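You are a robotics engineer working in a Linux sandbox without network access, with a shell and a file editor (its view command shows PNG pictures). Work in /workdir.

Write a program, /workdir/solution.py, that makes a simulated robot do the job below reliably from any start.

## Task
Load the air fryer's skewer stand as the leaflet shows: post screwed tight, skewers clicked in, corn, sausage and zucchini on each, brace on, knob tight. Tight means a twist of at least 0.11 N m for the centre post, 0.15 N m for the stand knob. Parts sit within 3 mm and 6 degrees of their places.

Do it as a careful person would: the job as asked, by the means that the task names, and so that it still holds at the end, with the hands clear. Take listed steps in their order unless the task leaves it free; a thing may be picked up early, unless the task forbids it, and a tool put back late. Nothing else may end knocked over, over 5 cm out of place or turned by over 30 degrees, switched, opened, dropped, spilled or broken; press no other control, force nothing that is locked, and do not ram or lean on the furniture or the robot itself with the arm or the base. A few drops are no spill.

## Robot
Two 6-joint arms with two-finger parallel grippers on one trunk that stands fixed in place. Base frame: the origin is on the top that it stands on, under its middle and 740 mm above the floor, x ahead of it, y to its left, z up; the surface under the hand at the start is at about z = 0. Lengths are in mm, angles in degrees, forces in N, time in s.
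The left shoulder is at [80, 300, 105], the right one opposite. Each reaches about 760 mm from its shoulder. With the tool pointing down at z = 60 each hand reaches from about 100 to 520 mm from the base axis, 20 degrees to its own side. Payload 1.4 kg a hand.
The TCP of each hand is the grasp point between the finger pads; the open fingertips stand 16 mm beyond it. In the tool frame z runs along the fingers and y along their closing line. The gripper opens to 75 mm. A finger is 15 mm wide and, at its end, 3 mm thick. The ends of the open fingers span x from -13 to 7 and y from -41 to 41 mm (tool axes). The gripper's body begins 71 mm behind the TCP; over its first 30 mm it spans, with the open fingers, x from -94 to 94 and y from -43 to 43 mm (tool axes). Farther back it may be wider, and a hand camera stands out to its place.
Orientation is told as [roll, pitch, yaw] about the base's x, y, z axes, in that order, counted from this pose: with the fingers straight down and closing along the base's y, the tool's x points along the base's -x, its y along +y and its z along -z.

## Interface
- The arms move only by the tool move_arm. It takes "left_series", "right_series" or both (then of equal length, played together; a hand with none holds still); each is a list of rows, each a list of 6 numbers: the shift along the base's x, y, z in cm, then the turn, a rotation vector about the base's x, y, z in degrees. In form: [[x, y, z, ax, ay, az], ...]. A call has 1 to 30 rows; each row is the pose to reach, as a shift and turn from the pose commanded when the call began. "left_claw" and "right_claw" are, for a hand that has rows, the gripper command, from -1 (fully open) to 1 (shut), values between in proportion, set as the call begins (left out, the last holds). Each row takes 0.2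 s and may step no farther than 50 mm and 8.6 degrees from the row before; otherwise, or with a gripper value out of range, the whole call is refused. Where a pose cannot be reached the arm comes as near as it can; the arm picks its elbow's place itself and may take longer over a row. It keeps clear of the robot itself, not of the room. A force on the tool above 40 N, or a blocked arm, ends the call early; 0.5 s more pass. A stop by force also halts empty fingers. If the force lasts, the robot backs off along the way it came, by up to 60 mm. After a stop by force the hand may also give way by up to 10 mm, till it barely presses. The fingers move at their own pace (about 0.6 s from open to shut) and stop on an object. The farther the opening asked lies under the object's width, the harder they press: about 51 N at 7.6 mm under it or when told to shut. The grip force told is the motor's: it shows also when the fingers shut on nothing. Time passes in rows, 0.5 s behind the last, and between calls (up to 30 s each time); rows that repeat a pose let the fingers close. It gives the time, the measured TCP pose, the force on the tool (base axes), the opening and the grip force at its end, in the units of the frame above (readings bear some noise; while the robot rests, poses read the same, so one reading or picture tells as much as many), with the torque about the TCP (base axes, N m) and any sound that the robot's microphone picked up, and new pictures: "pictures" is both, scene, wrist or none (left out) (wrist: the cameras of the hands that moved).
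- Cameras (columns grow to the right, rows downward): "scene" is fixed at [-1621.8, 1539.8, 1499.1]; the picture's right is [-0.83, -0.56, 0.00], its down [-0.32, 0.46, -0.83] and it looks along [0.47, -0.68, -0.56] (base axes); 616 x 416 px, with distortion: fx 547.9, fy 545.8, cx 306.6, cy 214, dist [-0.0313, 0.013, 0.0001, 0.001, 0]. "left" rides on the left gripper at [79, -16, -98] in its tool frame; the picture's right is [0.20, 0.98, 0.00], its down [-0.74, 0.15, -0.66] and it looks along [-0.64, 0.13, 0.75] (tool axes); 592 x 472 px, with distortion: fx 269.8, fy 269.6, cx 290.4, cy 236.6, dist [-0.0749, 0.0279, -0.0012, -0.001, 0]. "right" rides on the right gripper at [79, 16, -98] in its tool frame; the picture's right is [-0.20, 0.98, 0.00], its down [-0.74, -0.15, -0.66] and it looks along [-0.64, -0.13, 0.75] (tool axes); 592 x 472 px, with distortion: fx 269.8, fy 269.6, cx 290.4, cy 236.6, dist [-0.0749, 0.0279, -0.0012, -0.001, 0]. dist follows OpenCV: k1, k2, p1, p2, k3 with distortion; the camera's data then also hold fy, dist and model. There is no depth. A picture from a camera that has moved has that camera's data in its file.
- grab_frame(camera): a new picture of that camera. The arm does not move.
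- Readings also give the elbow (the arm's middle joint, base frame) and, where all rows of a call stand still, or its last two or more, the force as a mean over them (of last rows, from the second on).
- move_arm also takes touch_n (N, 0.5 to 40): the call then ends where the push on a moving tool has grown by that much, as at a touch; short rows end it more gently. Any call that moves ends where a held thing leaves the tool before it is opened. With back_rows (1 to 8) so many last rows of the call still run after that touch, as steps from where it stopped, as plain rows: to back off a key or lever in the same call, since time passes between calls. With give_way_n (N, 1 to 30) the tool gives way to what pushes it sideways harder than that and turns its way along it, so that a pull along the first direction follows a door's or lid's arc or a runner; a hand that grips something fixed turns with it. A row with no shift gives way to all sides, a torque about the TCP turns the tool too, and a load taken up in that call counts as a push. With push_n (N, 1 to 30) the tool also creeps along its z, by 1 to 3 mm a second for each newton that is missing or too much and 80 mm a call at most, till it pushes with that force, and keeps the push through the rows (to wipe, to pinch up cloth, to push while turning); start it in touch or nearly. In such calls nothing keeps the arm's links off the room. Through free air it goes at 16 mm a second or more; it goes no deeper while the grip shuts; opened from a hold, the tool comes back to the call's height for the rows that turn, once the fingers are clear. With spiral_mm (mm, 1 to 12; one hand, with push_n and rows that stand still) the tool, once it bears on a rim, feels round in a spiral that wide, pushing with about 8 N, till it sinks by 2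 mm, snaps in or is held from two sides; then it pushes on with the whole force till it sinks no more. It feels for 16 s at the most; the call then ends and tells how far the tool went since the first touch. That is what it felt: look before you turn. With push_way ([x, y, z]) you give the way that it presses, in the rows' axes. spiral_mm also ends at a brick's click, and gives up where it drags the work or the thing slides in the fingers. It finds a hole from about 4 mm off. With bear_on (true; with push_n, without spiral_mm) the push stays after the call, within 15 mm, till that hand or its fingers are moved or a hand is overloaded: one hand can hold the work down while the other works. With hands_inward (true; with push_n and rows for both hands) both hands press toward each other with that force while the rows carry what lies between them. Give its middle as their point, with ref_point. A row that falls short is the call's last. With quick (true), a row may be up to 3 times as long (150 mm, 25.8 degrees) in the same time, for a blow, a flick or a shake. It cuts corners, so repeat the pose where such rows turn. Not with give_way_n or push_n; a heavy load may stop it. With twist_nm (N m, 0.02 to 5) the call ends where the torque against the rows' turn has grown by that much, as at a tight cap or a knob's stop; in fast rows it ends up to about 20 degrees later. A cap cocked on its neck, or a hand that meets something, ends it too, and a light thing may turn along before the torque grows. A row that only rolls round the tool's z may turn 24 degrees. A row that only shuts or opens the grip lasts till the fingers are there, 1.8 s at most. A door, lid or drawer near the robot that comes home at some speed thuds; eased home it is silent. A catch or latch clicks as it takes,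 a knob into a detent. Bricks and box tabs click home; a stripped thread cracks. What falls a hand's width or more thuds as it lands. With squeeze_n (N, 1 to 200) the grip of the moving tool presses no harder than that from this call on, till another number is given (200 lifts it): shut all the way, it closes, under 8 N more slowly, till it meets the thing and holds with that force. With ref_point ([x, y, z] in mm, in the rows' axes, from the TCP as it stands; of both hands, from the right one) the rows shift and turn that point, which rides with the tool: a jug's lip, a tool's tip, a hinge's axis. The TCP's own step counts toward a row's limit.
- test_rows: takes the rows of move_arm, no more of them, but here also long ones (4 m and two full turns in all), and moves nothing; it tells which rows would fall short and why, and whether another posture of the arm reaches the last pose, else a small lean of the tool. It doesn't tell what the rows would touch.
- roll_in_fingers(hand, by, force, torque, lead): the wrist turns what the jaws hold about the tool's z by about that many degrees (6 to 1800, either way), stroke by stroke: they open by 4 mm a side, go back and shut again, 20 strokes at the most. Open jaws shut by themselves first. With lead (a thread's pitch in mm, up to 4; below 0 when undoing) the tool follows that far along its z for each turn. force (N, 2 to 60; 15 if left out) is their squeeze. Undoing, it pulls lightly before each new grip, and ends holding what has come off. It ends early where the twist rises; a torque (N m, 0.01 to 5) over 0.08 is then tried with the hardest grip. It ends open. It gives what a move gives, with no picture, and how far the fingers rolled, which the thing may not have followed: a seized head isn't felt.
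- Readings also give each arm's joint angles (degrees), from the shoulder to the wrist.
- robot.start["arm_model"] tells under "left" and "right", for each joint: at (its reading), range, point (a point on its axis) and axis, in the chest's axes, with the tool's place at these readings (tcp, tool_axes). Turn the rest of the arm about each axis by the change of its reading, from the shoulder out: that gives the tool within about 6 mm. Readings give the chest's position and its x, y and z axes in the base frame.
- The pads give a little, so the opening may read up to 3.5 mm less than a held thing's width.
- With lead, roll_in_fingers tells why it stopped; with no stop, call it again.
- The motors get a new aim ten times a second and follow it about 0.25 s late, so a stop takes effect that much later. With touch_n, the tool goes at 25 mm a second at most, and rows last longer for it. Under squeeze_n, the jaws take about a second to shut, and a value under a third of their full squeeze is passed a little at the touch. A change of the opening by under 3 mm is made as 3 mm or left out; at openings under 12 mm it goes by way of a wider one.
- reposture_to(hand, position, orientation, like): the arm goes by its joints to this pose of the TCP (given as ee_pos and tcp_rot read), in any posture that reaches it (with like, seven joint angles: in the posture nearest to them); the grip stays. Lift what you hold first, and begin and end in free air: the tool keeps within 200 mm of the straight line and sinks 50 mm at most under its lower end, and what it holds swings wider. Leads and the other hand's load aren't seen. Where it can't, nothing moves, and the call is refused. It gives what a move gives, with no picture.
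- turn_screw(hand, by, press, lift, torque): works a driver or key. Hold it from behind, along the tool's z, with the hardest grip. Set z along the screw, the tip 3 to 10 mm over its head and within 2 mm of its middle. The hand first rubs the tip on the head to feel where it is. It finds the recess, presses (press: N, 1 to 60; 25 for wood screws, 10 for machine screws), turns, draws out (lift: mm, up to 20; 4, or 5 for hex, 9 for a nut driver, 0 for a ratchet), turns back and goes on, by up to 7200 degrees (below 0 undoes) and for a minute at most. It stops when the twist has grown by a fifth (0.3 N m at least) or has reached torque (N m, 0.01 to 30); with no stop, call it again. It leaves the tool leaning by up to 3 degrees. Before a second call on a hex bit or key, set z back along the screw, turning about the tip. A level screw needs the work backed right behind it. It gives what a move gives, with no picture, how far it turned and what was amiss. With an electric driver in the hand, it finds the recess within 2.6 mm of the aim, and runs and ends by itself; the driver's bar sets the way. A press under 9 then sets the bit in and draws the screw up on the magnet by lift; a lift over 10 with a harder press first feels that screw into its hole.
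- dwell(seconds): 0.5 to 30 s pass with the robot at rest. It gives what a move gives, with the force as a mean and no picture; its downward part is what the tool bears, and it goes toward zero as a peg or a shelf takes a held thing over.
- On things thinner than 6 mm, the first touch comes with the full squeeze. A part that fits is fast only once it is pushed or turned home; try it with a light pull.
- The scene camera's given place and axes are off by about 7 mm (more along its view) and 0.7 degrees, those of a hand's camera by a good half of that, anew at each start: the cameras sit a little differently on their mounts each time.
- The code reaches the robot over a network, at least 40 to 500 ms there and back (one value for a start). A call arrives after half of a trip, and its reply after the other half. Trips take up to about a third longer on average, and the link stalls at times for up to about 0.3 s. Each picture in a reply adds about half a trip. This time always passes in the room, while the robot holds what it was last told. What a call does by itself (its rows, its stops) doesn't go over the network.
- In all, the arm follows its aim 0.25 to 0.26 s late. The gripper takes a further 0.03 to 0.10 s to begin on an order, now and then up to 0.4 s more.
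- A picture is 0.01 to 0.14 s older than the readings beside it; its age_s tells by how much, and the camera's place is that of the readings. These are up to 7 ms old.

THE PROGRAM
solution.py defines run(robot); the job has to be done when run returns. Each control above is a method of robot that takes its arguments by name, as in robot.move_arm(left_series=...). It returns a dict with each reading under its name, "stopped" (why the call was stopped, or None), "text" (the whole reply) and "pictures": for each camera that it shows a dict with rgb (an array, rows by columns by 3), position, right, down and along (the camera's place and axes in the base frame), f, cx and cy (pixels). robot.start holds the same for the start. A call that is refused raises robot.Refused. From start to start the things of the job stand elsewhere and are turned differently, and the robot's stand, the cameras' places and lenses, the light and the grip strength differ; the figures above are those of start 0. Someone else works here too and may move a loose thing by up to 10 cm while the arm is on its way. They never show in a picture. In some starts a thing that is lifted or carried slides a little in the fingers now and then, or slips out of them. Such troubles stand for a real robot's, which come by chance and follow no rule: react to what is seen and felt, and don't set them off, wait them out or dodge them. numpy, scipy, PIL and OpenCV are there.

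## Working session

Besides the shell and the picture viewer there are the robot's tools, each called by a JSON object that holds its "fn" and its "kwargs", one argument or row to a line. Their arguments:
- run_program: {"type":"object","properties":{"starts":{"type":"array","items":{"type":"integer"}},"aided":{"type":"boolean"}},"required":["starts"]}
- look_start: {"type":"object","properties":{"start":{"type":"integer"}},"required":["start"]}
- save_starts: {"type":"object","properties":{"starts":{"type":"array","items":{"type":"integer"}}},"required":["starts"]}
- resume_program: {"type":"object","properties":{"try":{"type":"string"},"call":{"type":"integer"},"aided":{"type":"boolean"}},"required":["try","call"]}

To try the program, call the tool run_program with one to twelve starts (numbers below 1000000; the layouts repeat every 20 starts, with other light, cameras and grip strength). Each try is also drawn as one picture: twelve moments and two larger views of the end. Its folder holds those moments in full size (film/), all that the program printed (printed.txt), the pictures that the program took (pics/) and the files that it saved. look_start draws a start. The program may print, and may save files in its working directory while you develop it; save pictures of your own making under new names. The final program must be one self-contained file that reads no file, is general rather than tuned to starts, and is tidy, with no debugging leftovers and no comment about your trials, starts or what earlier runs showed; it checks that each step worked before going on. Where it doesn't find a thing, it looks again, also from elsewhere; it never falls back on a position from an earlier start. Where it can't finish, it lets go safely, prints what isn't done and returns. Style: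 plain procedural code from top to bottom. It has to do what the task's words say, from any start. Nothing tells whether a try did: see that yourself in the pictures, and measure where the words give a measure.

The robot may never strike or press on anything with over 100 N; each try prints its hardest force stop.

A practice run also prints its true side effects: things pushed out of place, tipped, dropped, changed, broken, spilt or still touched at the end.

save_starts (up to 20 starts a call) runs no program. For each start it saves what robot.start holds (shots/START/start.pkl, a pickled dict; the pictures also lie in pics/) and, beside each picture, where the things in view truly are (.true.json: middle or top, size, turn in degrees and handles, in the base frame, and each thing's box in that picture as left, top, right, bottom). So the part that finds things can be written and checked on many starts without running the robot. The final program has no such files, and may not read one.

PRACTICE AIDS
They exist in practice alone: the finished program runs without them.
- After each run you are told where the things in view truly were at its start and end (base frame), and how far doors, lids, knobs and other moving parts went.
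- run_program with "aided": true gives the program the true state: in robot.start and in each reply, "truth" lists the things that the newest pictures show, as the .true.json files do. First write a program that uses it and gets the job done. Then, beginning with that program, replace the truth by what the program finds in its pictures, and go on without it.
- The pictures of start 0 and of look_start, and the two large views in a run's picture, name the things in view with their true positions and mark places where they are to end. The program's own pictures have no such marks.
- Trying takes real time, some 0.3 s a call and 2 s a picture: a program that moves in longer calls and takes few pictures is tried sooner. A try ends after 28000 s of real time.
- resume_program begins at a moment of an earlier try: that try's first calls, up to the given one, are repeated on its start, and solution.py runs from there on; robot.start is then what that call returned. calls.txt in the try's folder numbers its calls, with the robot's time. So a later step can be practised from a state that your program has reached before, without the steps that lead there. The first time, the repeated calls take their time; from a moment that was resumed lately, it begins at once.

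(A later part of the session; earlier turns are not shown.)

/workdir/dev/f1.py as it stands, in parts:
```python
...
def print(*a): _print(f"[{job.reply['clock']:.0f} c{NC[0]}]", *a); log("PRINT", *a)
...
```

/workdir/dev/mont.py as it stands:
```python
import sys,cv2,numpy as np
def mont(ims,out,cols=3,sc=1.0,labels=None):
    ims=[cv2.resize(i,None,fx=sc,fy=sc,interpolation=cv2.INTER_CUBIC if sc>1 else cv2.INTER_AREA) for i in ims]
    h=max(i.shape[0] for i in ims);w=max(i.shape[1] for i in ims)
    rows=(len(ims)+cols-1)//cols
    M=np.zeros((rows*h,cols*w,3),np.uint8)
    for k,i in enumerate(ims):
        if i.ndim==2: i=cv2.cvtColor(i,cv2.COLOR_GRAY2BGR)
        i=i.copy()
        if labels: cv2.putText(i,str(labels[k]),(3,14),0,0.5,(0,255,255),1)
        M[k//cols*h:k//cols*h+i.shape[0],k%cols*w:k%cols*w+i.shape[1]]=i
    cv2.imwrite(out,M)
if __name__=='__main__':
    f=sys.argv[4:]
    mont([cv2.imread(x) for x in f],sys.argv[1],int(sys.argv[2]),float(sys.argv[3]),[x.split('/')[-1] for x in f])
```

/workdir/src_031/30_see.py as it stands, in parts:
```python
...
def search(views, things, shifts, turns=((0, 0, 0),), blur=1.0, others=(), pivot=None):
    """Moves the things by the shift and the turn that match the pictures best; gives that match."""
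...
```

{"fn": "run_program", "kwargs": {
  "starts": [140,141,142,143,144,145,146,147],
  "aided": true
}}

```text
start 140: the program ran to its end; ended at 2263 s after 1083 calls; force stops 1, the hardest at 40 N; side effects: none; picture: runs/032_start140/film.png
truly, at the start (base frame, mm): drip dish middle [273.0, 49.0, 9.0], turned -93.0 degrees; corn wheel middle [208.0, -139.0, 19.0], turned -84.0 degrees; corn wheel middle [288.0, -381.0, 9.0], turned -127.0 degrees; corn wheel middle [390.0, -266.0, 18.0], turned -87.0 degrees; sausage piece middle [277.0, -138.0, 19.0], turned 53.0 degrees; sausage piece middle [335.0, -192.0, 19.0], turned 80.0 degrees; zucchini round middle [205.0, -211.0, 19.0], turned -70.0 degrees; zucchini round middle [271.0, -248.0, 19.0], turned -86.0 degrees; zucchini round middle [374.0, -98.0, 19.0], turned 116.0 degrees; three-armed brace middle [243.0, 305.0, 16.0], turned -90.0 degrees; centre post middle [320.0, 209.0, 66.0], turned -90.0 degrees; skewer middle [320.0, 341.0, 61.0], turned -90.0 degrees; skewer middle [320.0, 297.0, 61.0], turned -90.0 degrees; skewer middle [320.0, 253.0, 61.0], turned -90.0 degrees; stand knob middle [235.0, 213.0, 19.0], turned 90.0 degrees; skewer board middle [270.0, 275.0, 12.0], turned -90.0 degrees
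truly, at the end (base frame, mm): drip dish middle [273.0, 49.0, 9.0], turned -93.0 degrees; corn wheel middle [208.0, -139.0, 19.0], turned -84.0 degrees; corn wheel middle [288.0, -381.0, 9.0], turned -127.0 degrees; corn wheel middle [390.0, -266.0, 18.0], turned -87.0 degrees; zucchini round middle [205.0, -211.0, 19.0], turned -70.0 degrees; zucchini round middle [271.0, -248.0, 19.0], turned -86.0 degrees; zucchini round middle [374.0, -98.0, 19.0], turned 116.0 degrees; three-armed brace middle [243.0, 305.0, 16.0], turned -90.0 degrees; centre post middle [273.0, 49.0, 61.0], turned -93.0 degrees; skewer middle [325.0, 46.0, 56.0], turned -24.0 degrees; skewer middle [413.0, 216.0, 27.0], turned -115.0 degrees; skewer middle [250.0, 95.0, 56.0], turned 20.0 degrees; stand knob middle [235.0, 213.0, 19.0], turned 90.0 degrees; skewer board middle [270.0, 275.0, 12.0], turned -90.0 degrees; vegetable board middle [275.0, -210.0, 5.0], turned -90.0 degrees; basil plant middle [575.0, -561.0, 125.0], turned -90.0 degrees
[583 c253] skewer: INJECTED drop at carry
[830 c366] skewer: the hand does not get down beside the skewer
[1000 c446] skewer: the hand does not get down beside the skewer
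[1339 c598] skewer: INJECTED drop at lift
[1465 c659] skewer: INJECTED drop at carry
[1592 c727] skewer: no skewer is to be seen
[1820 c837] skewer: no hand can get to the skewer
[2024 c956] skewer: no hand can get to the skewer
[2262 c1082] skewer: no hand can get to the skewer
[2262 c1082] GAVE UP the skewer could not be mounted
[2263 c1083] Stopped: the skewer could not be mounted. Not mounted: skewer, corn, corn, corn, sausage, sausage, sausage, zucchini, zucchini, zucchini, brace, knob.

start 141: the program ran to its end; ended at 1484 s after 666 calls; force stops 0; side effects: none; picture: runs/032_start141/film.png
truly, at the start (base frame, mm): drip dish middle [269.0, 0.0, 9.0], turned -91.0 degrees; corn wheel middle [208.0, -189.0, 19.0], turned -84.0 degrees; corn wheel middle [268.0, -431.0, 9.0], turned -130.0 degrees; corn wheel middle [307.0, -328.0, 19.0], turned 81.0 degrees; sausage piece middle [277.0, -188.0, 19.0], turned 53.0 degrees; sausage piece middle [396.0, -286.0, 15.0], turned 83.0 degrees; zucchini round middle [205.0, -261.0, 19.0], turned -70.0 degrees; zucchini round middle [336.0, -414.0, 9.0], turned -11.0 degrees; zucchini round middle [355.0, -140.0, 18.0], turned -2.0 degrees; three-armed brace middle [246.0, 372.0, 9.0], turned 87.0 degrees; centre post middle [320.0, 159.0, 66.0], turned -90.0 degrees; skewer middle [320.0, 291.0, 61.0], turned -90.0 degrees; skewer middle [320.0, 247.0, 61.0], turned -90.0 degrees; stand knob middle [370.0, 127.0, 15.0], turned -96.0 degrees; vegetable board middle [275.0, -260.0, 5.0], turned -90.0 degrees; skewer board middle [270.0, 225.0, 12.0], turned -90.0 degrees
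truly, at the end (base frame, mm): drip dish middle [269.0, 0.0, 9.0], turned -91.0 degrees; corn wheel middle [208.0, -189.0, 19.0], turned -84.0 degrees; corn wheel middle [268.0, -431.0, 9.0], turned -130.0 degrees; corn wheel middle [307.0, -328.0, 19.0], turned 81.0 degrees; sausage piece middle [277.0, -188.0, 19.0], turned 53.0 degrees; sausage piece middle [396.0, -286.0, 15.0], turned 83.0 degrees; zucchini round middle [205.0, -261.0, 19.0], turned -70.0 degrees; zucchini round middle [336.0, -414.0, 9.0], turned -11.0 degrees; zucchini round middle [355.0, -140.0, 18.0], turned -2.0 degrees; three-armed brace middle [246.0, 372.0, 10.0], turned 87.0 degrees; centre post middle [378.0, 149.0, 17.0], turned -108.0 degrees; skewer middle [321.0, -1.0, 56.0], turned 161.0 degrees; skewer middle [242.0, -44.0, 56.0], turned -164.0 degrees; stand knob middle [346.0, 100.0, 9.0], turned 88.0 degrees; vegetable board middle [275.0, -260.0, 5.0], turned -90.0 degrees; skewer board middle [270.0, 226.0, 12.0], turned -90.0 degrees
[311 c140] post: INJECTED drop at lift
[317 c142] post: it slipped out of the fingers
[427 c211] post: no post is to be seen
[607 c290] post: no post is to be seen
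[815 c377] post: no post is to be seen
[815 c377] GAVE UP the post could not be mounted
[986 c447] skewer: INJECTED drop at carry
[1061 c481] skewer: the skewer is not where it was
[1350 c607] skewer: INJECTED drop at lift
[1474 c662] Stopped: end of scenario. Not mounted: corn, corn, corn, sausage, sausage, sausage, zucchini, zucchini, zucchini, brace, knob.

start 142: the program ran to its end; ended at 1222 s after 526 calls; force stops 0; side effects: none; picture: runs/032_start142/film.png
truly, at the start (base frame, mm): drip dish middle [298.0, -79.0, 9.0], turned -95.0 degrees; corn wheel middle [258.0, -239.0, 19.0], turned -84.0 degrees; corn wheel middle [364.0, -455.0, 9.0], turned -43.0 degrees; corn wheel middle [332.0, -381.0, 19.0], turned 82.0 degrees; sausage piece middle [261.0, -456.0, 9.0], turned 22.0 degrees; sausage piece middle [346.0, -231.0, 19.0], turned 65.0 degrees; sausage piece middle [320.0, -314.0, 19.0], turned -111.0 degrees; zucchini round middle [255.0, -311.0, 19.0], turned -70.0 degrees; zucchini round middle [443.0, -453.0, 9.0], turned -93.0 degrees; zucchini round middle [427.0, -228.0, 19.0], turned 57.0 degrees; three-armed brace middle [272.0, 248.0, 16.0], turned -126.0 degrees; centre post middle [370.0, 109.0, 66.0], turned -90.0 degrees; skewer middle [370.0, 241.0, 61.0], turned -90.0 degrees; skewer middle [370.0, 197.0, 61.0], turned -90.0 degrees; skewer middle [370.0, 153.0, 61.0], turned -90.0 degrees; stand knob middle [415.0, 72.0, 15.0], turned 109.0 degrees
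truly, at the end (base frame, mm): drip dish middle [298.0, -79.0, 9.0], turned -95.0 degrees; corn wheel middle [258.0, -239.0, 19.0], turned -84.0 degrees; corn wheel middle [364.0, -455.0, 9.0], turned -43.0 degrees; corn wheel middle [332.0, -381.0, 19.0], turned 82.0 degrees; sausage piece middle [261.0, -456.0, 9.0], turned 22.0 degrees; sausage piece middle [346.0, -231.0, 19.0], turned 65.0 degrees; sausage piece middle [320.0, -314.0, 19.0], turned -111.0 degrees; zucchini round middle [255.0, -311.0, 19.0], turned -70.0 degrees; zucchini round middle [443.0, -453.0, 9.0], turned -93.0 degrees; zucchini round middle [427.0, -228.0, 19.0], turned 57.0 degrees; three-armed brace middle [271.0, 249.0, 16.0], turned -126.0 degrees; centre post middle [298.0, -79.0, 61.0], turned -89.0 degrees; skewer middle [349.0, -84.0, 56.0], turned -47.0 degrees; skewer middle [268.0, -121.0, 56.0], turned -137.0 degrees; vegetable board middle [325.0, -310.0, 5.0], turned -90.0 degrees; skewer board middle [320.0, 175.0, 12.0], turned -90.0 degrees
[804 c350] skewer: INJECTED drop at carry
[1212 c523] Stopped: end of scenario. Not mounted: corn, corn, corn, sausage, sausage, sausage, zucchini, zucchini, zucchini, brace, knob.

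start 143: the program ran to its end; ended at 1475 s after 628 calls; force stops 1, the hardest at 44 N; side effects: none; picture: runs/032_start143/film.png
truly, at the start (base frame, mm): drip dish middle [302.0, 19.0, 9.0], turned -92.0 degrees; corn wheel middle [162.0, -75.0, 9.0], turned 138.0 degrees; corn wheel middle [330.0, -217.0, 19.0], turned 35.0 degrees; corn wheel middle [249.0, -376.0, 9.0], turned -47.0 degrees; sausage piece middle [272.0, -298.0, 19.0], turned -31.0 degrees; sausage piece middle [327.0, -138.0, 19.0], turned 53.0 degrees; sausage piece middle [395.0, -277.0, 19.0], turned -177.0 degrees; zucchini round middle [255.0, -211.0, 19.0], turned -70.0 degrees; zucchini round middle [385.0, -382.0, 9.0], turned 147.0 degrees; zucchini round middle [394.0, -139.0, 19.0], turned 172.0 degrees; three-armed brace middle [293.0, 305.0, 16.0], turned -90.0 degrees; centre post middle [370.0, 209.0, 66.0], turned -90.0 degrees; skewer middle [370.0, 341.0, 61.0], turned -90.0 degrees; skewer middle [370.0, 297.0, 61.0], turned -90.0 degrees; skewer middle [370.0, 253.0, 61.0], turned -90.0 degrees; stand knob middle [424.0, 206.0, 15.0], turned 35.0 degrees
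truly, at the end (base frame, mm): drip dish middle [302.0, 19.0, 9.0], turned -92.0 degrees; corn wheel middle [162.0, -75.0, 9.0], turned 138.0 degrees; corn wheel middle [330.0, -217.0, 19.0], turned 35.0 degrees; corn wheel middle [249.0, -376.0, 9.0], turned -47.0 degrees; sausage piece middle [272.0, -298.0, 19.0], turned -31.0 degrees; sausage piece middle [395.0, -277.0, 19.0], turned -177.0 degrees; zucchini round middle [255.0, -211.0, 19.0], turned -70.0 degrees; zucchini round middle [385.0, -382.0, 9.0], turned 147.0 degrees; three-armed brace middle [280.0, 308.0, 16.0], turned -89.0 degrees; centre post middle [302.0, 19.0, 61.0], turned -101.0 degrees; skewer middle [366.0, 211.0, 26.0], turned -104.0 degrees; skewer middle [460.0, 279.0, 6.0], turned 105.0 degrees; skewer middle [435.0, 320.0, 6.0], turned 24.0 degrees; stand knob middle [448.0, 208.0, 9.0], turned 15.0 degrees; skewer board middle [306.0, 278.0, 12.0], turned -89.0 degrees; vegetable board middle [325.0, -210.0, 5.0], turned -90.0 degrees
[615 c254] skewer: INJECTED drop at carry
[804 c335] skewer: the hand does not get down beside the skewer
[1010 c427] skewer: no hand can get to the skewer
[1225 c518] skewer: the hand does not get down beside the skewer
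[1466 c624] skewer: the skewer is not where it was
[1466 c624] GAVE UP the skewer could not be mounted
[1474 c628] Stopped: the skewer could not be mounted. Not mounted: skewer, skewer, skewer, corn, corn, corn, sausage, sausage, sausage, zucchini, zucchini, zucchini, brace, knob.

start 144: the program ran to its end; ended at 1570 s after 643 calls; force stops 0; side effects: none; picture: runs/032_start144/film.png
truly, at the start (base frame, mm): drip dish middle [323.0, 1.0, 9.0], turned -89.0 degrees; corn wheel middle [182.0, -127.0, 9.0], turned -27.0 degrees; corn wheel middle [294.0, -402.0, 9.0], turned -135.0 degrees; corn wheel middle [436.0, -385.0, 15.0], turned 150.0 degrees; sausage piece middle [327.0, -188.0, 19.0], turned 53.0 degrees; sausage piece middle [400.0, -311.0, 19.0], turned 24.0 degrees; zucchini round middle [327.0, -331.0, 19.0], turned 113.0 degrees; zucchini round middle [409.0, -176.0, 19.0], turned -171.0 degrees; three-armed brace middle [272.0, 281.0, 16.0], turned -173.0 degrees; centre post middle [370.0, 159.0, 66.0], turned -90.0 degrees; skewer middle [370.0, 291.0, 61.0], turned -90.0 degrees; skewer middle [370.0, 247.0, 61.0], turned -90.0 degrees; skewer middle [370.0, 203.0, 61.0], turned -90.0 degrees; vegetable board middle [325.0, -260.0, 5.0], turned -90.0 degrees; skewer board middle [320.0, 225.0, 12.0], turned -90.0 degrees; skewer stand leaflet middle [569.0, 3.0, 133.0], turned -86.0 degrees
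truly, at the end (base frame, mm): drip dish middle [323.0, 1.0, 9.0], turned -89.0 degrees; corn wheel middle [182.0, -127.0, 9.0], turned -27.0 degrees; corn wheel middle [294.0, -402.0, 9.0], turned -135.0 degrees; corn wheel middle [436.0, -385.0, 15.0], turned 150.0 degrees; sausage piece middle [220.0, -406.0, 9.0], turned -31.0 degrees; sausage piece middle [327.0, -188.0, 19.0], turned 53.0 degrees; sausage piece middle [400.0, -311.0, 19.0], turned 24.0 degrees; zucchini round middle [327.0, -331.0, 19.0], turned 113.0 degrees; zucchini round middle [409.0, -176.0, 19.0], turned -171.0 degrees; three-armed brace middle [272.0, 281.0, 16.0], turned -173.0 degrees; centre post middle [323.0, 1.0, 61.0], turned -57.0 degrees; skewer middle [365.0, 247.0, 38.0], turned -153.0 degrees; skewer middle [370.0, 247.0, 61.0], turned -90.0 degrees; skewer middle [370.0, 203.0, 61.0], turned -90.0 degrees; stand knob middle [285.0, 163.0, 19.0], turned 90.0 degrees; vegetable board middle [325.0, -260.0, 5.0], turned -90.0 degrees
[342 c140] post: INJECTED drop at carry
[674 c271] skewer: INJECTED drop at carry
[884 c357] skewer: no hand can get to the skewer
[1093 c445] skewer: no hand can get to the skewer
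[1322 c539] skewer: no hand can get to the skewer
[1568 c642] skewer: no hand can get to the skewer
[1568 c642] GAVE UP the skewer could not be mounted
[1570 c643] Stopped: the skewer could not be mounted. Not mounted: skewer, skewer, skewer, corn, corn, corn, sausage, sausage, sausage, zucchini, zucchini, zucchini, brace, knob.

start 145: the program ran to its end; ended at 1491 s after 687 calls; force stops 0; side effects: none; picture: runs/032_start145/film.png
truly, at the start (base frame, mm): drip dish middle [307.0, 81.0, 9.0], turned -87.0 degrees; corn wheel middle [258.0, -89.0, 19.0], turned -84.0 degrees; corn wheel middle [323.0, -159.0, 19.0], turned -132.0 degrees; corn wheel middle [420.0, -165.0, 19.0], turned 40.0 degrees; sausage piece middle [205.0, -284.0, 9.0], turned 72.0 degrees; sausage piece middle [327.0, -88.0, 19.0], turned 53.0 degrees; sausage piece middle [439.0, -308.0, 9.0], turned -54.0 degrees; zucchini round middle [255.0, -161.0, 19.0], turned -70.0 degrees; zucchini round middle [309.0, -288.0, 15.0], turned 178.0 degrees; zucchini round middle [420.0, -60.0, 19.0], turned -140.0 degrees; three-armed brace middle [250.0, 416.0, 18.0], turned 173.0 degrees; centre post middle [370.0, 259.0, 66.0], turned -90.0 degrees; skewer middle [370.0, 391.0, 61.0], turned -90.0 degrees; skewer middle [370.0, 347.0, 61.0], turned -90.0 degrees; skewer middle [370.0, 303.0, 61.0], turned -90.0 degrees; stand knob middle [377.0, 213.0, 15.0], turned 17.0 degrees
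truly, at the end (base frame, mm): drip dish middle [307.0, 81.0, 9.0], turned -87.0 degrees; corn wheel middle [258.0, -89.0, 19.0], turned -84.0 degrees; corn wheel middle [323.0, -159.0, 19.0], turned -132.0 degrees; corn wheel middle [420.0, -165.0, 19.0], turned 40.0 degrees; sausage piece middle [205.0, -284.0, 9.0], turned 72.0 degrees; sausage piece middle [327.0, -88.0, 19.0], turned 53.0 degrees; sausage piece middle [439.0, -308.0, 9.0], turned -54.0 degrees; zucchini round middle [255.0, -161.0, 19.0], turned -70.0 degrees; three-armed brace middle [250.0, 416.0, 18.0], turned 173.0 degrees; skewer middle [403.0, 304.0, 20.0], turned -145.0 degrees; skewer middle [370.0, 303.0, 61.0], turned -90.0 degrees; stand knob middle [377.0, 213.0, 15.0], turned 17.0 degrees; skewer board middle [320.0, 325.0, 12.0], turned -90.0 degrees; vegetable board middle [325.0, -160.0, 5.0], turned -90.0 degrees
[298 c139] post: INJECTED drop at lift
[582 c261] skewer: INJECTED drop at lift
[699 c321] skewer: INJECTED drop at lift
[883 c406] skewer: no hand can get to the skewer
[1058 c491] skewer: no hand can get to the skewer
[1266 c585] skewer: no hand can get to the skewer
[1489 c686] skewer: no hand can get to the skewer
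[1489 c686] GAVE UP the skewer could not be mounted
[1491 c687] Stopped: the skewer could not be mounted. Not mounted: skewer, skewer, corn, corn, corn, sausage, sausage, sausage, zucchini, zucchini, zucchini, brace, knob.

start 146: the program ran to its end; ended at 2356 s after 1029 calls; force stops 0; side effects: none; picture: runs/032_start146/film.png
truly, at the start (base frame, mm): drip dish middle [248.0, -114.0, 9.0], turned -90.0 degrees; corn wheel middle [208.0, -289.0, 19.0], turned -84.0 degrees; corn wheel middle [319.0, -411.0, 19.0], turned -89.0 degrees; corn wheel middle [364.0, -496.0, 14.0], turned 126.0 degrees; sausage piece middle [277.0, -288.0, 19.0], turned 53.0 degrees; sausage piece middle [395.0, -381.0, 15.0], turned 27.0 degrees; zucchini round middle [344.0, -289.0, 19.0], turned 172.0 degrees; three-armed brace middle [243.0, 155.0, 16.0], turned -90.0 degrees; centre post middle [320.0, 59.0, 66.0], turned -90.0 degrees; stand knob middle [235.0, 63.0, 19.0], turned 90.0 degrees; vegetable board middle [275.0, -360.0, 5.0], turned -90.0 degrees; skewer board middle [270.0, 125.0, 12.0], turned -90.0 degrees; skewer stand leaflet middle [530.0, -101.0, 133.0], turned -89.0 degrees
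truly, at the end (base frame, mm): drip dish middle [248.0, -114.0, 9.0], turned -90.0 degrees; corn wheel middle [208.0, -289.0, 19.0], turned -84.0 degrees; corn wheel middle [319.0, -411.0, 19.0], turned -89.0 degrees; corn wheel middle [364.0, -496.0, 14.0], turned 126.0 degrees; sausage piece middle [161.0, -487.0, 9.0], turned 44.0 degrees; sausage piece middle [277.0, -288.0, 19.0], turned 53.0 degrees; sausage piece middle [395.0, -381.0, 15.0], turned 27.0 degrees; zucchini round middle [205.0, -361.0, 19.0], turned -70.0 degrees; zucchini round middle [232.0, -485.0, 16.0], turned 78.0 degrees; zucchini round middle [344.0, -289.0, 19.0], turned 172.0 degrees; three-armed brace middle [243.0, 155.0, 16.0], turned -90.0 degrees; centre post middle [265.0, 302.0, 10.0], turned -47.0 degrees; skewer middle [300.0, -114.0, 56.0], turned -64.0 degrees; skewer middle [222.0, -158.0, 56.0], turned -151.0 degrees; skewer middle [223.0, -68.0, 56.0], turned -19.0 degrees; vegetable board middle [275.0, -360.0, 5.0], turned -90.0 degrees
[314 c138] post: INJECTED drop at carry
[530 c231] post: the post is not where it was
[653 c300] post: no post is to be seen
[839 c378] post: no post is to be seen
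[1037 c463] post: no post is to be seen
[1037 c463] GAVE UP the post could not be mounted
[1100 c479] skewer: INJECTED drop at lift
[1289 c564] skewer: no hand can get to the skewer
[1574 c687] skewer: the fingers missed the skewer
[2157 c940] skewer: INJECTED drop at carry
[2210 c965] skewer: the skewer is not seen in the fingers
[2344 c1024] Stopped: end of scenario. Not mounted: corn, corn, corn, sausage, sausage, sausage, zucchini, zucchini, zucchini, brace, knob.

start 147: the program ran to its end; ended at 1650 s after 730 calls; force stops 0; side effects: none; picture: runs/032_start147/film.png
truly, at the start (base frame, mm): drip dish middle [324.0, -15.0, 9.0], turned -98.0 degrees; corn wheel middle [329.0, -338.0, 19.0], turned -31.0 degrees; corn wheel middle [320.0, -414.0, 9.0], turned 160.0 degrees; sausage piece middle [327.0, -188.0, 19.0], turned 53.0 degrees; sausage piece middle [403.0, -251.0, 19.0], turned -43.0 degrees; zucchini round middle [434.0, -411.0, 9.0], turned -44.0 degrees; zucchini round middle [408.0, -182.0, 19.0], turned -23.0 degrees; three-armed brace middle [271.0, 294.0, 16.0], turned 31.0 degrees; centre post middle [370.0, 159.0, 66.0], turned -90.0 degrees; skewer middle [370.0, 291.0, 61.0], turned -90.0 degrees; skewer middle [370.0, 247.0, 61.0], turned -90.0 degrees; skewer middle [370.0, 203.0, 61.0], turned -90.0 degrees; stand knob middle [285.0, 163.0, 19.0], turned 90.0 degrees; vegetable board middle [325.0, -260.0, 5.0], turned -90.0 degrees; skewer board middle [320.0, 225.0, 12.0], turned -90.0 degrees; skewer stand leaflet middle [582.0, 83.0, 133.0], turned -99.0 degrees
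truly, at the end (base frame, mm): drip dish middle [276.0, 15.0, 9.0], turned -98.0 degrees; corn wheel middle [258.0, -189.0, 19.0], turned -84.0 degrees; corn wheel middle [329.0, -338.0, 19.0], turned -31.0 degrees; corn wheel middle [320.0, -414.0, 9.0], turned 160.0 degrees; sausage piece middle [327.0, -188.0, 19.0], turned 53.0 degrees; sausage piece middle [403.0, -251.0, 19.0], turned -43.0 degrees; zucchini round middle [255.0, -261.0, 19.0], turned -70.0 degrees; zucchini round middle [434.0, -411.0, 9.0], turned -44.0 degrees; zucchini round middle [408.0, -182.0, 19.0], turned -23.0 degrees; three-armed brace middle [271.0, 295.0, 16.0], turned 31.0 degrees; centre post middle [426.0, 140.0, 16.0], turned -129.0 degrees; skewer middle [328.0, 8.0, 56.0], turned 176.0 degrees; skewer middle [244.0, -26.0, 56.0], turned -176.0 degrees; stand knob middle [285.0, 163.0, 19.0], turned 90.0 degrees; vegetable board middle [325.0, -260.0, 5.0], turned -90.0 degrees; skewer board middle [319.0, 225.0, 12.0], turned -90.0 degrees
[216 c106] getting ready: the dish has been moved
[554 c250] post: INJECTED drop at lift
[681 c315] post: no post is to be seen
[851 c387] post: no post is to be seen
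[1029 c465] post: no post is to be seen
[1243 c554] post: no post is to be seen
[1243 c554] GAVE UP the post could not be mounted
[1528 c675] skewer: INJECTED drop at carry
[1641 c726] Stopped: end of scenario. Not mounted: corn, corn, corn, sausage, sausage, sausage, zucchini, zucchini, zucchini, brace, knob.
```

```bash
cd /workdir; for s in 140 141 143 144 145 146 147; do echo == $s; grep -E "DROP|TRUE|SURVEY (post|skewer) |PRINT|SLIDE" runs/032_start$s/log.txt | grep -v "SURVEY skewer board" | grep -vE "tilt 0 yaw -90" | cut -c1-165 | awk '!s[substr($0,index($0,"]"))]++' | head -32; done
```

```text
== 140
[291 c133] SLIDE post 31 early
[580 c251] DROP skewer carry [359.55 296.08  79.04] dish [286.2   45.71   0.11]
[583 c253] PRINT skewer: INJECTED drop at carry
[706 c319]   SURVEY skewer 0.43 [510.86 396.61  10.67] lean 96 | true [465. 404.   6.] z -11.0 tilt 96 yaw -95.0
[706 c319]   TRUE skewer [465. 404.   6.] dish frame [151. 372.   5.] z [-11.0, 24.0] tilt 96 yaw -95.0
[830 c366] PRINT skewer: the hand does not get down beside the skewer
[960 c437]   SURVEY skewer 0.46 [309.03 437.76  10.67] lean 96 | true [269. 459.   6.] z -11.0 tilt 96 yaw -113.0
[960 c437]   TRUE skewer [269. 459.   6.] dish frame [-48. 412.   6.] z [-11.0, 24.0] tilt 96 yaw -113.0
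[1154 c526]   SURVEY skewer 0.41 [309.29 438.05  10.67] lean 96 | true [270. 460.   6.] z -11.0 tilt 96 yaw -113.0
[1154 c526]   TRUE skewer [270. 460.   6.] dish frame [-48. 413.   6.] z [-11.0, 23.0] tilt 96 yaw -113.0
[1336 c596] DROP skewer lift [336.04 249.96  44.38] dish [286.11  45.55  -0.09]
[1339 c598] PRINT skewer: INJECTED drop at lift
[1462 c657] DROP skewer carry [336.83 210.79 130.48] dish [286.64  44.07  -0.1 ]
[1592 c727]   TRUE skewer [336.  40.  56.] dish frame [52. -0. 57.] z [8.0, 104.0] tilt 0 yaw -24.0
[1592 c727]   TRUE skewer [430. 207.  27.] dish frame [131. 174.  28.] z [-8.0, 62.0] tilt 60 yaw -115.0
[1592 c727]   TRUE skewer [263.  91.  56.] dish frame [-25.  45.  57.] z [8.0, 104.0] tilt 0 yaw 20.0
[1592 c727] PRINT skewer: no skewer is to be seen
[1752 c797]   SURVEY skewer 0.28 [114.64 274.67  10.67] lean 96 | true [263.  91.  56.] z 8.0 tilt 0 yaw 20.0
[1752 c797]   TRUE skewer [429. 207.  27.] dish frame [131. 174.  28.] z [-8.0, 62.0] tilt 60 yaw -115.0
[1820 c837] PRINT skewer: no hand can get to the skewer
[1956 c914]   SURVEY skewer 0.32 [116.71 278.45  10.67] lean 96 | true [263.  91.  56.] z 8.0 tilt 0 yaw 20.0
[1956 c914]   TRUE skewer [336.  39.  56.] dish frame [52. -0. 57.] z [8.0, 104.0] tilt 0 yaw -24.0
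[2197 c1043]   SURVEY skewer 0.28 [115.99 276.33  10.67] lean 96 | true [263.  91.  56.] z 8.0 tilt 0 yaw 20.0
[2197 c1043]   TRUE skewer [263.  91.  56.] dish frame [-26.  45.  57.] z [8.0, 104.0] tilt 0 yaw 20.0
[2262 c1082] PRINT GAVE UP the skewer could not be mounted
[2263 c1083] PRINT Stopped: the skewer could not be mounted. Not mounted: skewer, corn, corn, corn, sausage, sausage, sausage, zucchini, zucchini, zucchini, brace, k
== 141
[308 c138] DROP post lift [323.77 163.77  43.79] dish [276.3   2.6   0. ]
[311 c140] PRINT post: INJECTED drop at lift
[317 c142] PRINT post: it slipped out of the fingers
[427 c211]   TRUE post [384. 154.  17.] dish frame [106. 151.  18.] z [-8.0, 41.0] tilt 103 yaw -107.0
[427 c211] PRINT post: no post is to be seen
[607 c290]   TRUE post [384. 153.  17.] dish frame [106. 151.  17.] z [-8.0, 41.0] tilt 103 yaw -107.0
[815 c377] PRINT GAVE UP the post could not be mounted
[869 c388] SLIDE skewer 34 early
[982 c445] DROP skewer carry [317.15 169.22  47.44] dish [277.37   3.26  -0.25]
[986 c447] PRINT skewer: INJECTED drop at carry
[1061 c481] PRINT skewer: the skewer is not where it was
[1211 c555]   SURVEY skewer 0.43 [276.4   55.41  13.  ] lean 0 | true [278.  55.  54.] z 6.0 tilt 0 yaw -92.0
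[1211 c555]   TRUE skewer [329.   3.  56.] dish frame [52. -0. 56.] z [8.0, 104.0] tilt 0 yaw 161.0
[1211 c555]   TRUE skewer [278.  55.  54.] dish frame [ 0. 52. 54.] z [6.0, 102.0] tilt 0 yaw -92.0
[1347 c605] DROP skewer lift [323.67 254.93  44.28] dish [276.93   2.05   1.24]
[1350 c607] PRINT skewer: INJECTED drop at lift
[1474 c662] PRINT Stopped: end of scenario. Not mounted: corn, corn, corn, sausage, sausage, sausage, zucchini, zucchini, zucchini, brace, knob.
== 143
[301 c134] SLIDE post 31 early
[612 c252] DROP skewer carry [389.5  207.4   79.75] dish [289.81  20.6   -0.22]
[615 c254] PRINT skewer: INJECTED drop at carry
[765 c326]   SURVEY skewer 0.29 [399.32 195.19  20.67] lean 96 | true [365. 208.  26.] z 4.0 tilt 78 yaw -105.0
[765 c326]   TRUE skewer [365. 208.  26.] dish frame [ 69. 191.  26.] z [4.0, 49.0] tilt 78 yaw -105.0
[804 c335] PRINT skewer: the hand does not get down beside the skewer
[955 c410]   SURVEY skewer 0.38 [397.17 191.95  20.67] lean 96 | true [364. 208.  26.] z 4.0 tilt 78 yaw -105.0
[955 c410]   TRUE skewer [364. 208.  26.] dish frame [ 69. 191.  25.] z [4.0, 49.0] tilt 78 yaw -105.0
[1010 c427] PRINT skewer: no hand can get to the skewer
[1170 c508]   SURVEY skewer 0.32 [397.67 191.96  20.67] lean 96 | true [365. 207.  26.] z 4.0 tilt 78 yaw -105.0
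[1170 c508]   TRUE skewer [365. 207.  26.] dish frame [ 69. 191.  26.] z [4.0, 49.0] tilt 78 yaw -105.0
[1410 c610]   SURVEY skewer 0.39 [494.25 296.17  10.67] lean 96 | true [446. 279.   7.] z -9.0 tilt 94 yaw 106.0
[1410 c610]   SURVEY skewer 0.29 [396.68 189.53  20.67] lean 96 | true [365. 206.  26.] z 4.0 tilt 78 yaw -105.0
[1410 c610]   TRUE skewer [365. 206.  26.] dish frame [ 69. 190.  26.] z [4.0, 49.0] tilt 78 yaw -105.0
[1410 c610]   TRUE skewer [446. 279.   7.] dish frame [149. 264.   6.] z [-9.0, 23.0] tilt 94 yaw 106.0
[1466 c624] PRINT skewer: the skewer is not where it was
[1466 c624] PRINT GAVE UP the skewer could not be mounted
[1474 c628] PRINT Stopped: the skewer could not be mounted. Not mounted: skewer, skewer, skewer, corn, corn, corn, sausage, sausage, sausage, zucchini, zucchini, zuc
== 144
[338 c138] DROP post carry [343.78  63.8   45.6 ] dish [319.68  -2.47   0.  ]
[342 c140] PRINT post: INJECTED drop at carry
[670 c269] DROP skewer carry [371.8  290.68  73.2 ] dish [319.39   0.65  -0.13]
[674 c271] PRINT skewer: INJECTED drop at carry
[822 c340]   SURVEY skewer 0.42 [371.27 290.62  29.27] lean 83 | true [366. 241.  38.] z 19.0 tilt 80 yaw -153.0
[822 c340]   TRUE skewer [366. 241.  38.] dish frame [ 46. 245.  37.] z [19.0, 57.0] tilt 80 yaw -153.0
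[884 c357] PRINT skewer: no hand can get to the skewer
[1034 c428]   SURVEY skewer 0.38 [370.13 290.71  30.8 ] lean 90 | true [366. 243.  38.] z 19.0 tilt 80 yaw -153.0
[1034 c428]   TRUE skewer [366. 243.  38.] dish frame [ 46. 245.  38.] z [19.0, 57.0] tilt 80 yaw -153.0
[1250 c521]   SURVEY skewer 0.41 [371.41 290.58  28.74] lean 80 | true [366. 241.  38.] z 19.0 tilt 80 yaw -153.0
[1502 c625]   SURVEY skewer 0.3 [371.95 291.72  20.67] lean 96 | true [366. 241.  38.] z 19.0 tilt 80 yaw -153.0
[1502 c625]   TRUE skewer [366. 241.  38.] dish frame [ 46. 245.  38.] z [19.0, 57.0] tilt 80 yaw -153.0
[1568 c642] PRINT GAVE UP the skewer could not be mounted
[1570 c643] PRINT Stopped: the skewer could not be mounted. Not mounted: skewer, skewer, skewer, corn, corn, corn, sausage, sausage, sausage, zucchini, zucchini, zuc
== 145
[294 c137] DROP post lift [366.59 260.7   44.85] dish [307.23  81.95   0.  ]
[298 c139] PRINT post: INJECTED drop at lift
[579 c259] DROP skewer lift [364.63 396.81  45.09] dish [306.54  83.68   0.17]
[582 c261] PRINT skewer: INJECTED drop at lift
[696 c319] DROP skewer lift [366.56 351.98  46.23] dish [307.07  83.46   0.46]
[823 c389]   SURVEY skewer 0.32 [387.99 226.47  10.67] lean 96 | true [401. 306.  20.] z -10.0 tilt 114 yaw -145.0
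[823 c389]   TRUE skewer [359.  86.  56.] dish frame [52.  0. 56.] z [8.0, 104.0] tilt 0 yaw 149.0
[823 c389]   TRUE skewer [401. 306.  20.] dish frame [108. 218.  19.] z [-10.0, 51.0] tilt 114 yaw -145.0
[883 c406] PRINT skewer: no hand can get to the skewer
[996 c474]   SURVEY skewer 0.36 [387.83 225.16  10.67] lean 96 | true [400. 307.  20.] z -10.0 tilt 114 yaw -145.0
[996 c474]   TRUE skewer [400. 307.  20.] dish frame [108. 218.  19.] z [-10.0, 51.0] tilt 114 yaw -145.0
[1200 c568]   SURVEY skewer 0.38 [384.85 224.99  10.67] lean 96 | true [400. 307.  20.] z -10.0 tilt 114 yaw -145.0
[1200 c568]   TRUE skewer [359.  86.  56.] dish frame [52.  0. 57.] z [8.0, 104.0] tilt 0 yaw 149.0
[1200 c568]   TRUE skewer [400. 307.  20.] dish frame [108. 218.  21.] z [-10.0, 51.0] tilt 114 yaw -145.0
[1424 c669]   SURVEY skewer 0.33 [386.1  223.3   10.67] lean 96 | true [400. 307.  20.] z -10.0 tilt 114 yaw -145.0
[1424 c669]   TRUE skewer [359.  87.  56.] dish frame [52.  0. 57.] z [8.0, 104.0] tilt 0 yaw 149.0
[1424 c669]   TRUE skewer [400. 307.  20.] dish frame [108. 218.  20.] z [-10.0, 51.0] tilt 114 yaw -145.0
[1489 c686] PRINT GAVE UP the skewer could not be mounted
[1491 c687] PRINT Stopped: the skewer could not be mounted. Not mounted: skewer, skewer, corn, corn, corn, sausage, sausage, sausage, zucchini, zucchini, zucchini, b
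== 146
[311 c136] DROP post carry [292.11 -36.98  49.35] dish [ 249.75 -118.01    0.  ]
[314 c138] PRINT post: INJECTED drop at carry
[431 c202]   SURVEY post 0.28 [297.31 -21.51  30.69] lean 99 | true [293. -75.  19.] z -1.0 tilt 94 yaw 172.0
[431 c202]   TRUE post [293. -75.  19.] dish frame [42. 44. 19.] z [-1.0, 38.0] tilt 94 yaw 172.0
[530 c231] PRINT post: the post is not where it was
[653 c300]   TRUE post [273. 298.  10.] dish frame [ 15. 416.   9.] z [-7.0, 28.0] tilt 88 yaw -38.0
[653 c300] PRINT post: no post is to be seen
[1037 c463]   TRUE post [273. 297.  10.] dish frame [ 15. 416.   9.] z [-7.0, 28.0] tilt 88 yaw -38.0
[1037 c463] PRINT GAVE UP the post could not be mounted
[1096 c477] DROP skewer lift [324.83 186.72  45.76] dish [ 250.12 -118.39   -0.7 ]
[1100 c479] PRINT skewer: INJECTED drop at lift
[1221 c547]   SURVEY skewer 0.45 [316.91 180.94  20.67] lean 96 | true [270. 180.  21.] z 3.0 tilt 98 yaw 62.0
[1221 c547]   TRUE skewer [270. 180.  21.] dish frame [ 15. 298.  20.] z [3.0, 39.0] tilt 98 yaw 62.0
[1289 c564] PRINT skewer: no hand can get to the skewer
[1425 c632]   SURVEY skewer 0.43 [316.19 178.71  20.67] lean 96 | true [271. 180.  21.] z 3.0 tilt 98 yaw 62.0
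[1425 c632]   TRUE skewer [271. 180.  21.] dish frame [ 15. 298.  20.] z [3.0, 39.0] tilt 98 yaw 62.0
[1574 c687] PRINT skewer: the fingers missed the skewer
[1719 c764]   SURVEY skewer 0.35 [291.07 272.06   5.06] lean 73 | true [271. 310.  23.] z -6.0 tilt 67 yaw 89.0
[1719 c764]   TRUE skewer [271. 310.  23.] dish frame [ 13. 428.  23.] z [-6.0, 52.0] tilt 67 yaw 89.0
[2034 c881] SLIDE skewer 21 early
[2154 c938] DROP skewer carry [302.27 -54.15  57.55] dish [ 250.19 -117.69   -1.  ]
[2157 c940] PRINT skewer: INJECTED drop at carry
[2210 c965] PRINT skewer: the skewer is not seen in the fingers
[2344 c1024] PRINT Stopped: end of scenario. Not mounted: corn, corn, corn, sausage, sausage, sausage, zucchini, zucchini, zucchini, brace, knob.
== 147
[216 c106] PRINT getting ready: the dish has been moved
[550 c248] DROP post lift [369.23 162.52  44.45] dish [280.22  15.7    0.  ]
[554 c250] PRINT post: INJECTED drop at lift
[681 c315]   TRUE post [431. 145.  17.] dish frame [131. 146.  18.] z [-10.0, 43.0] tilt 102 yaw -126.0
[681 c315] PRINT post: no post is to be seen
[1243 c554]   TRUE post [431. 144.  17.] dish frame [131. 146.  18.] z [-10.0, 43.0] tilt 102 yaw -126.0
[1243 c554] PRINT GAVE UP the post could not be mounted
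[1298 c565] SLIDE skewer 17 early
[1415 c620] SLIDE skewer 12 late
[1524 c673] DROP skewer carry [316.23  55.44  43.47] dish [280.8   16.47  -0.36]
[1528 c675] PRINT skewer: INJECTED drop at carry
[1641 c726] PRINT Stopped: end of scenario. Not mounted: corn, corn, corn, sausage, sausage, sausage, zucchini, zucchini, zucchini, brace, knob.
```

```bash
cd /workdir; grep -H -E "slipped|left the tool" runs/0{1[89],2[0-9],31}_start*/log.txt 2>/dev/null | grep -v "!!" | cut -c1-140 | head -30
```

```text
runs/029_start128/log.txt:[806 c354] PRINT corn: it slipped out of the fingers
```

```bash
cd /workdir; ls runs | tr '\n' ' '; echo; grep -H "" runs/0{19,2[0-9],31}_start*/printed.txt 2>/dev/null | grep -v "is loaded" | grep -v INJECTED | grep -E "slip|not come up|not seen in|missed|not where" | cut -c1-150 | head -60
```

```text
002_start8 003_start0 003_start8 004_start11 004_start3 004_start5 005_start22 006_start22 007_start28 008_start28 009_start28 010_start28 011_start28 012_start28 013_start28 014_start28 015_start28 016_start0 016_start1 016_start10 016_start2 016_start3 016_start4 016_start5 016_start6 016_start7 016_start9 017_start11 017_start12 017_start13 017_start14 017_start15 017_start16 017_start17 017_start18 017_start19 017_start8 018_start0 019_start106 019_start109 019_start113 020_start106 020_start109 020_start113 021_start100 021_start101 021_start102 021_start103 021_start104 021_start105 021_start106 021_start107 021_start108 021_start109 021_start110 021_start111 022_start106 023_start111 024_start100 024_start101 024_start102 024_start103 024_start105 024_start108 024_start110 024_start112 025_start113 025_start114 025_start115 025_start116 025_start117 025_start118 025_start119 025_start122 026_start118 026_start119 026_start120 026_start121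 026_start123 026_start124 026_start126 026_start127 028_start18 029_start125 029_start128 029_start129 029_start130 029_start131 029_start132 029_start133 029_start138 030_start18 031_start134 031_start135 031_start136 031_start137 031_start150 031_start152 031_start158 031_start178 032_start140 032_start141 032_start142 032_start143 032_start144 032_start145 032_start146 032_start147 
runs/024_start102/printed.txt:[2128 c868] skewer: the skewer is not where it was
runs/024_start102/printed.txt:[2506 c1023] skewer: the skewer is not where it was
runs/024_start105/printed.txt:[1215 c461] sausage: the sausage is not where it was
runs/024_start110/printed.txt:[843 c375] corn: the corn is not where it was
runs/025_start113/printed.txt:[993 c413] corn: the corn is not seen in the fingers
runs/025_start115/printed.txt:[956 c385] corn: the fingers missed the corn
runs/025_start115/printed.txt:[1105 c453] corn: the corn is not where it was
runs/025_start115/printed.txt:[1275 c532] corn: the fingers missed the corn
runs/025_start117/printed.txt:[1023 c375] corn: the corn did not come up
runs/025_start118/printed.txt:[385 c152] post: the stand is not where it was
runs/025_start118/printed.txt:[425 c169] post: the stand is not where it was
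runs/025_start118/printed.txt:[762 c293] post: the stand is not where it was
runs/025_start118/printed.txt:[802 c310] post: the stand is not where it was
runs/025_start119/printed.txt:[2034 c809] brace: the brace is not where it was
runs/025_start119/printed.txt:[2484 c1033] brace: the brace is not where it was
runs/025_start119/printed.txt:[2648 c1117] brace: the brace is not where it was
runs/026_start119/printed.txt:zucchini: the zucchini is not where it was
runs/026_start120/printed.txt:zucchini: the zucchini is not where it was
runs/026_start121/printed.txt:sausage: the sausage is not where it was
runs/026_start121/printed.txt:sausage: the sausage is not where it was
runs/026_start121/printed.txt:sausage: the sausage is not where it was
runs/026_start121/printed.txt:sausage: the sausage is not where it was
runs/026_start121/printed.txt:sausage: the sausage is not where it was
runs/026_start121/printed.txt:sausage: the sausage is not where it was
runs/026_start121/printed.txt:sausage: the sausage is not where it was
runs/026_start121/printed.txt:sausage: the sausage is not where it was
runs/026_start121/printed.txt:zucchini: it slipped out of the fingers
runs/026_start121/printed.txt:zucchini: it slipped out of the fingers
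runs/026_start121/printed.txt:brace: it slipped out of the fingers
runs/026_start121/printed.txt:knob: the knob is not where it was
runs/026_start121/printed.txt:knob: the knob is not where it was
runs/026_start121/printed.txt:knob: the knob is not where it was
runs/026_start124/printed.txt:skewer: the skewer is not seen in the fingers
runs/026_start124/printed.txt:skewer: the skewer is not seen in the fingers
runs/026_start127/printed.txt:sausage: the sausage is not where it was
runs/026_start127/printed.txt:knob: it slipped out of the fingers
runs/029_start128/printed.txt:[806 c354] corn: it slipped out of the fingers
runs/029_start128/printed.txt:[1150 c511] corn: the corn is not where it was
runs/029_start128/printed.txt:[1490 c677] corn: the corn is not where it was
runs/029_start128/printed.txt:[1925 c897] corn: the corn is not where it was
runs/031_start150/printed.txt:[1380 c633] zucchini: the fingers missed the zucchini
```

```bash
cd /workdir; ls runs/032_start140/film; python3 dev/mont.py /tmp/m.png 2 1 $(for s in 140 143 144 145; do ls runs/032_start$s/film/* | tail -1; done); python3 -c "
from PIL import Image
print(Image.open('/tmp/m.png').size, Image.open('runs/032_start140/film.png').size)"
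```

```text
00_0s.png
01_63s.png
02_116s.png
03_195s.png
04_337s.png
05_537s.png
06_820s.png
07_1067s.png
08_1315s.png
09_1540s.png
10_1900s.png
11_2263s.png
(1280, 800) (1280, 1000)
```

```bash
cd /workdir; grep -H "" runs/0{18,19,20,21,22,23,24,25}_start*/printed.txt 2>/dev/null | grep -v "is loaded" | grep -v INJECTED | cut -c6-130 | awk '{k=$1; sub(/:.*/,"",k); if (c[k]++<3) print}' | head -70; echo; grep -H -E "\] slid " runs/0{21,24,25,29,31}_start*/log.txt | python3 -c "
import sys,re,numpy as np
for l in sys.stdin:
    v=np.array(re.search(r'slid \w+ \[(.*)\]',l).group(1).split(),float)
    if np.linalg.norm(v[:3])>6.5 or np.linalg.norm(v[3:5])>6: print(l.strip()[5:140])
"
```

```text
018_start0/printed.txt:the right hand cannot draw back
019_start106/printed.txt:Traceback (most recent call last):
019_start106/printed.txt:  File "solution.py", line 1828, in run
019_start106/printed.txt:    try: _run(robot)
019_start109/printed.txt:Traceback (most recent call last):
019_start109/printed.txt:  File "solution.py", line 1828, in run
019_start109/printed.txt:    try: _run(robot)
019_start113/printed.txt:Traceback (most recent call last):
019_start113/printed.txt:  File "solution.py", line 1828, in run
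019_start113/printed.txt:    try: _run(robot)
020_start106/printed.txt:[564 c237] skewer: the skewer is not home
020_start109/printed.txt:[509 c232] skewer: the skewer is not home
020_start113/printed.txt:[508 c238] skewer: the skewer is not home
021_start104/printed.txt:[730 c271] skewer: the skewer is not home
021_start104/printed.txt:[913 c352] skewer: move_arm was refused: row 1 steps farther than a row can; nothing moved
021_start104/printed.txt:[916 c353] skewer: move_arm was refused: row 1 steps farther than a row can; nothing moved
021_start106/printed.txt:[354 c150] post: the post did not go in
021_start106/printed.txt:[377 c159] post: there is no room to seat the post
021_start106/printed.txt:[541 c230] post: no post is to be seen
021_start107/printed.txt:[752 c298] skewer: the skewer did not go in
021_start107/printed.txt:[777 c308] skewer: there is no room to seat the skewer
021_start107/printed.txt:[958 c382] skewer: no hand can get to the skewer
021_start109/printed.txt:[1237 c483] sausage: the sausage is not home
022_start106/printed.txt:skewer
022_start106/printed.txt:  -0.3  -0.4  -0.4  -0.6  -0.4
022_start106/printed.txt:  -0.4  -2.2  -1.7  -6.6  -0.3
024_start102/printed.txt:[712 c292] skewer: the skewer is not home
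024_start102/printed.txt:[900 c367] skewer: no hand can get to the skewer
024_start102/printed.txt:[1067 c436] skewer: no hand can get to the skewer
024_start105/printed.txt:[1215 c461] sausage: the sausage is not where it was
024_start105/printed.txt:EXC ~~~~^^^^^^^^^^^
024_start105/printed.txt:  File "solution.py", line 453, in settle
024_start110/printed.txt:[843 c375] corn: the corn is not where it was
025_start113/printed.txt:[993 c413] corn: the corn is not seen in the fingers
025_start115/printed.txt:[956 c385] corn: the fingers missed the corn
025_start115/printed.txt:[1105 c453] corn: the corn is not where it was
025_start115/printed.txt:[1275 c532] corn: the fingers missed the corn
025_start117/printed.txt:[1023 c375] corn: the corn did not come up
025_start118/printed.txt:[340 c135] post: the other hand does not see the stand
025_start118/printed.txt:[385 c152] post: the stand is not where it was
025_start118/printed.txt:[425 c169] post: the stand is not where it was
025_start119/printed.txt:[1893 c742] brace: the brace is not home
025_start119/printed.txt:[2034 c809] brace: the brace is not where it was
025_start119/printed.txt:[2171 c878] brace: no brace is to be seen
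025_start122/printed.txt:[629 c255] skewer: the skewer did not click in
025_start122/printed.txt:[741 c297] skewer: the skewer did not click in

025_start114/log.txt:[651 c284] slid skewer [-1.83  5.71 -6.82  0.    0.    0.56]
025_start114/log.txt:[662 c289] slid skewer [ 1.84 -4.83 -4.96  0.   -0.   -0.02]
025_start122/log.txt:[689 c278] slid skewer [-1.07  1.88 -0.47  9.59  5.71  0.03]
031_start137/log.txt:[709 c297] slid skewer [-2.63 -3.4   7.34 -0.01  0.01 -0.02]
031_start178/log.txt:[1276 c534] slid sausage [-5.01 -0.96  5.04  0.01 -0.1  -0.  ]
```

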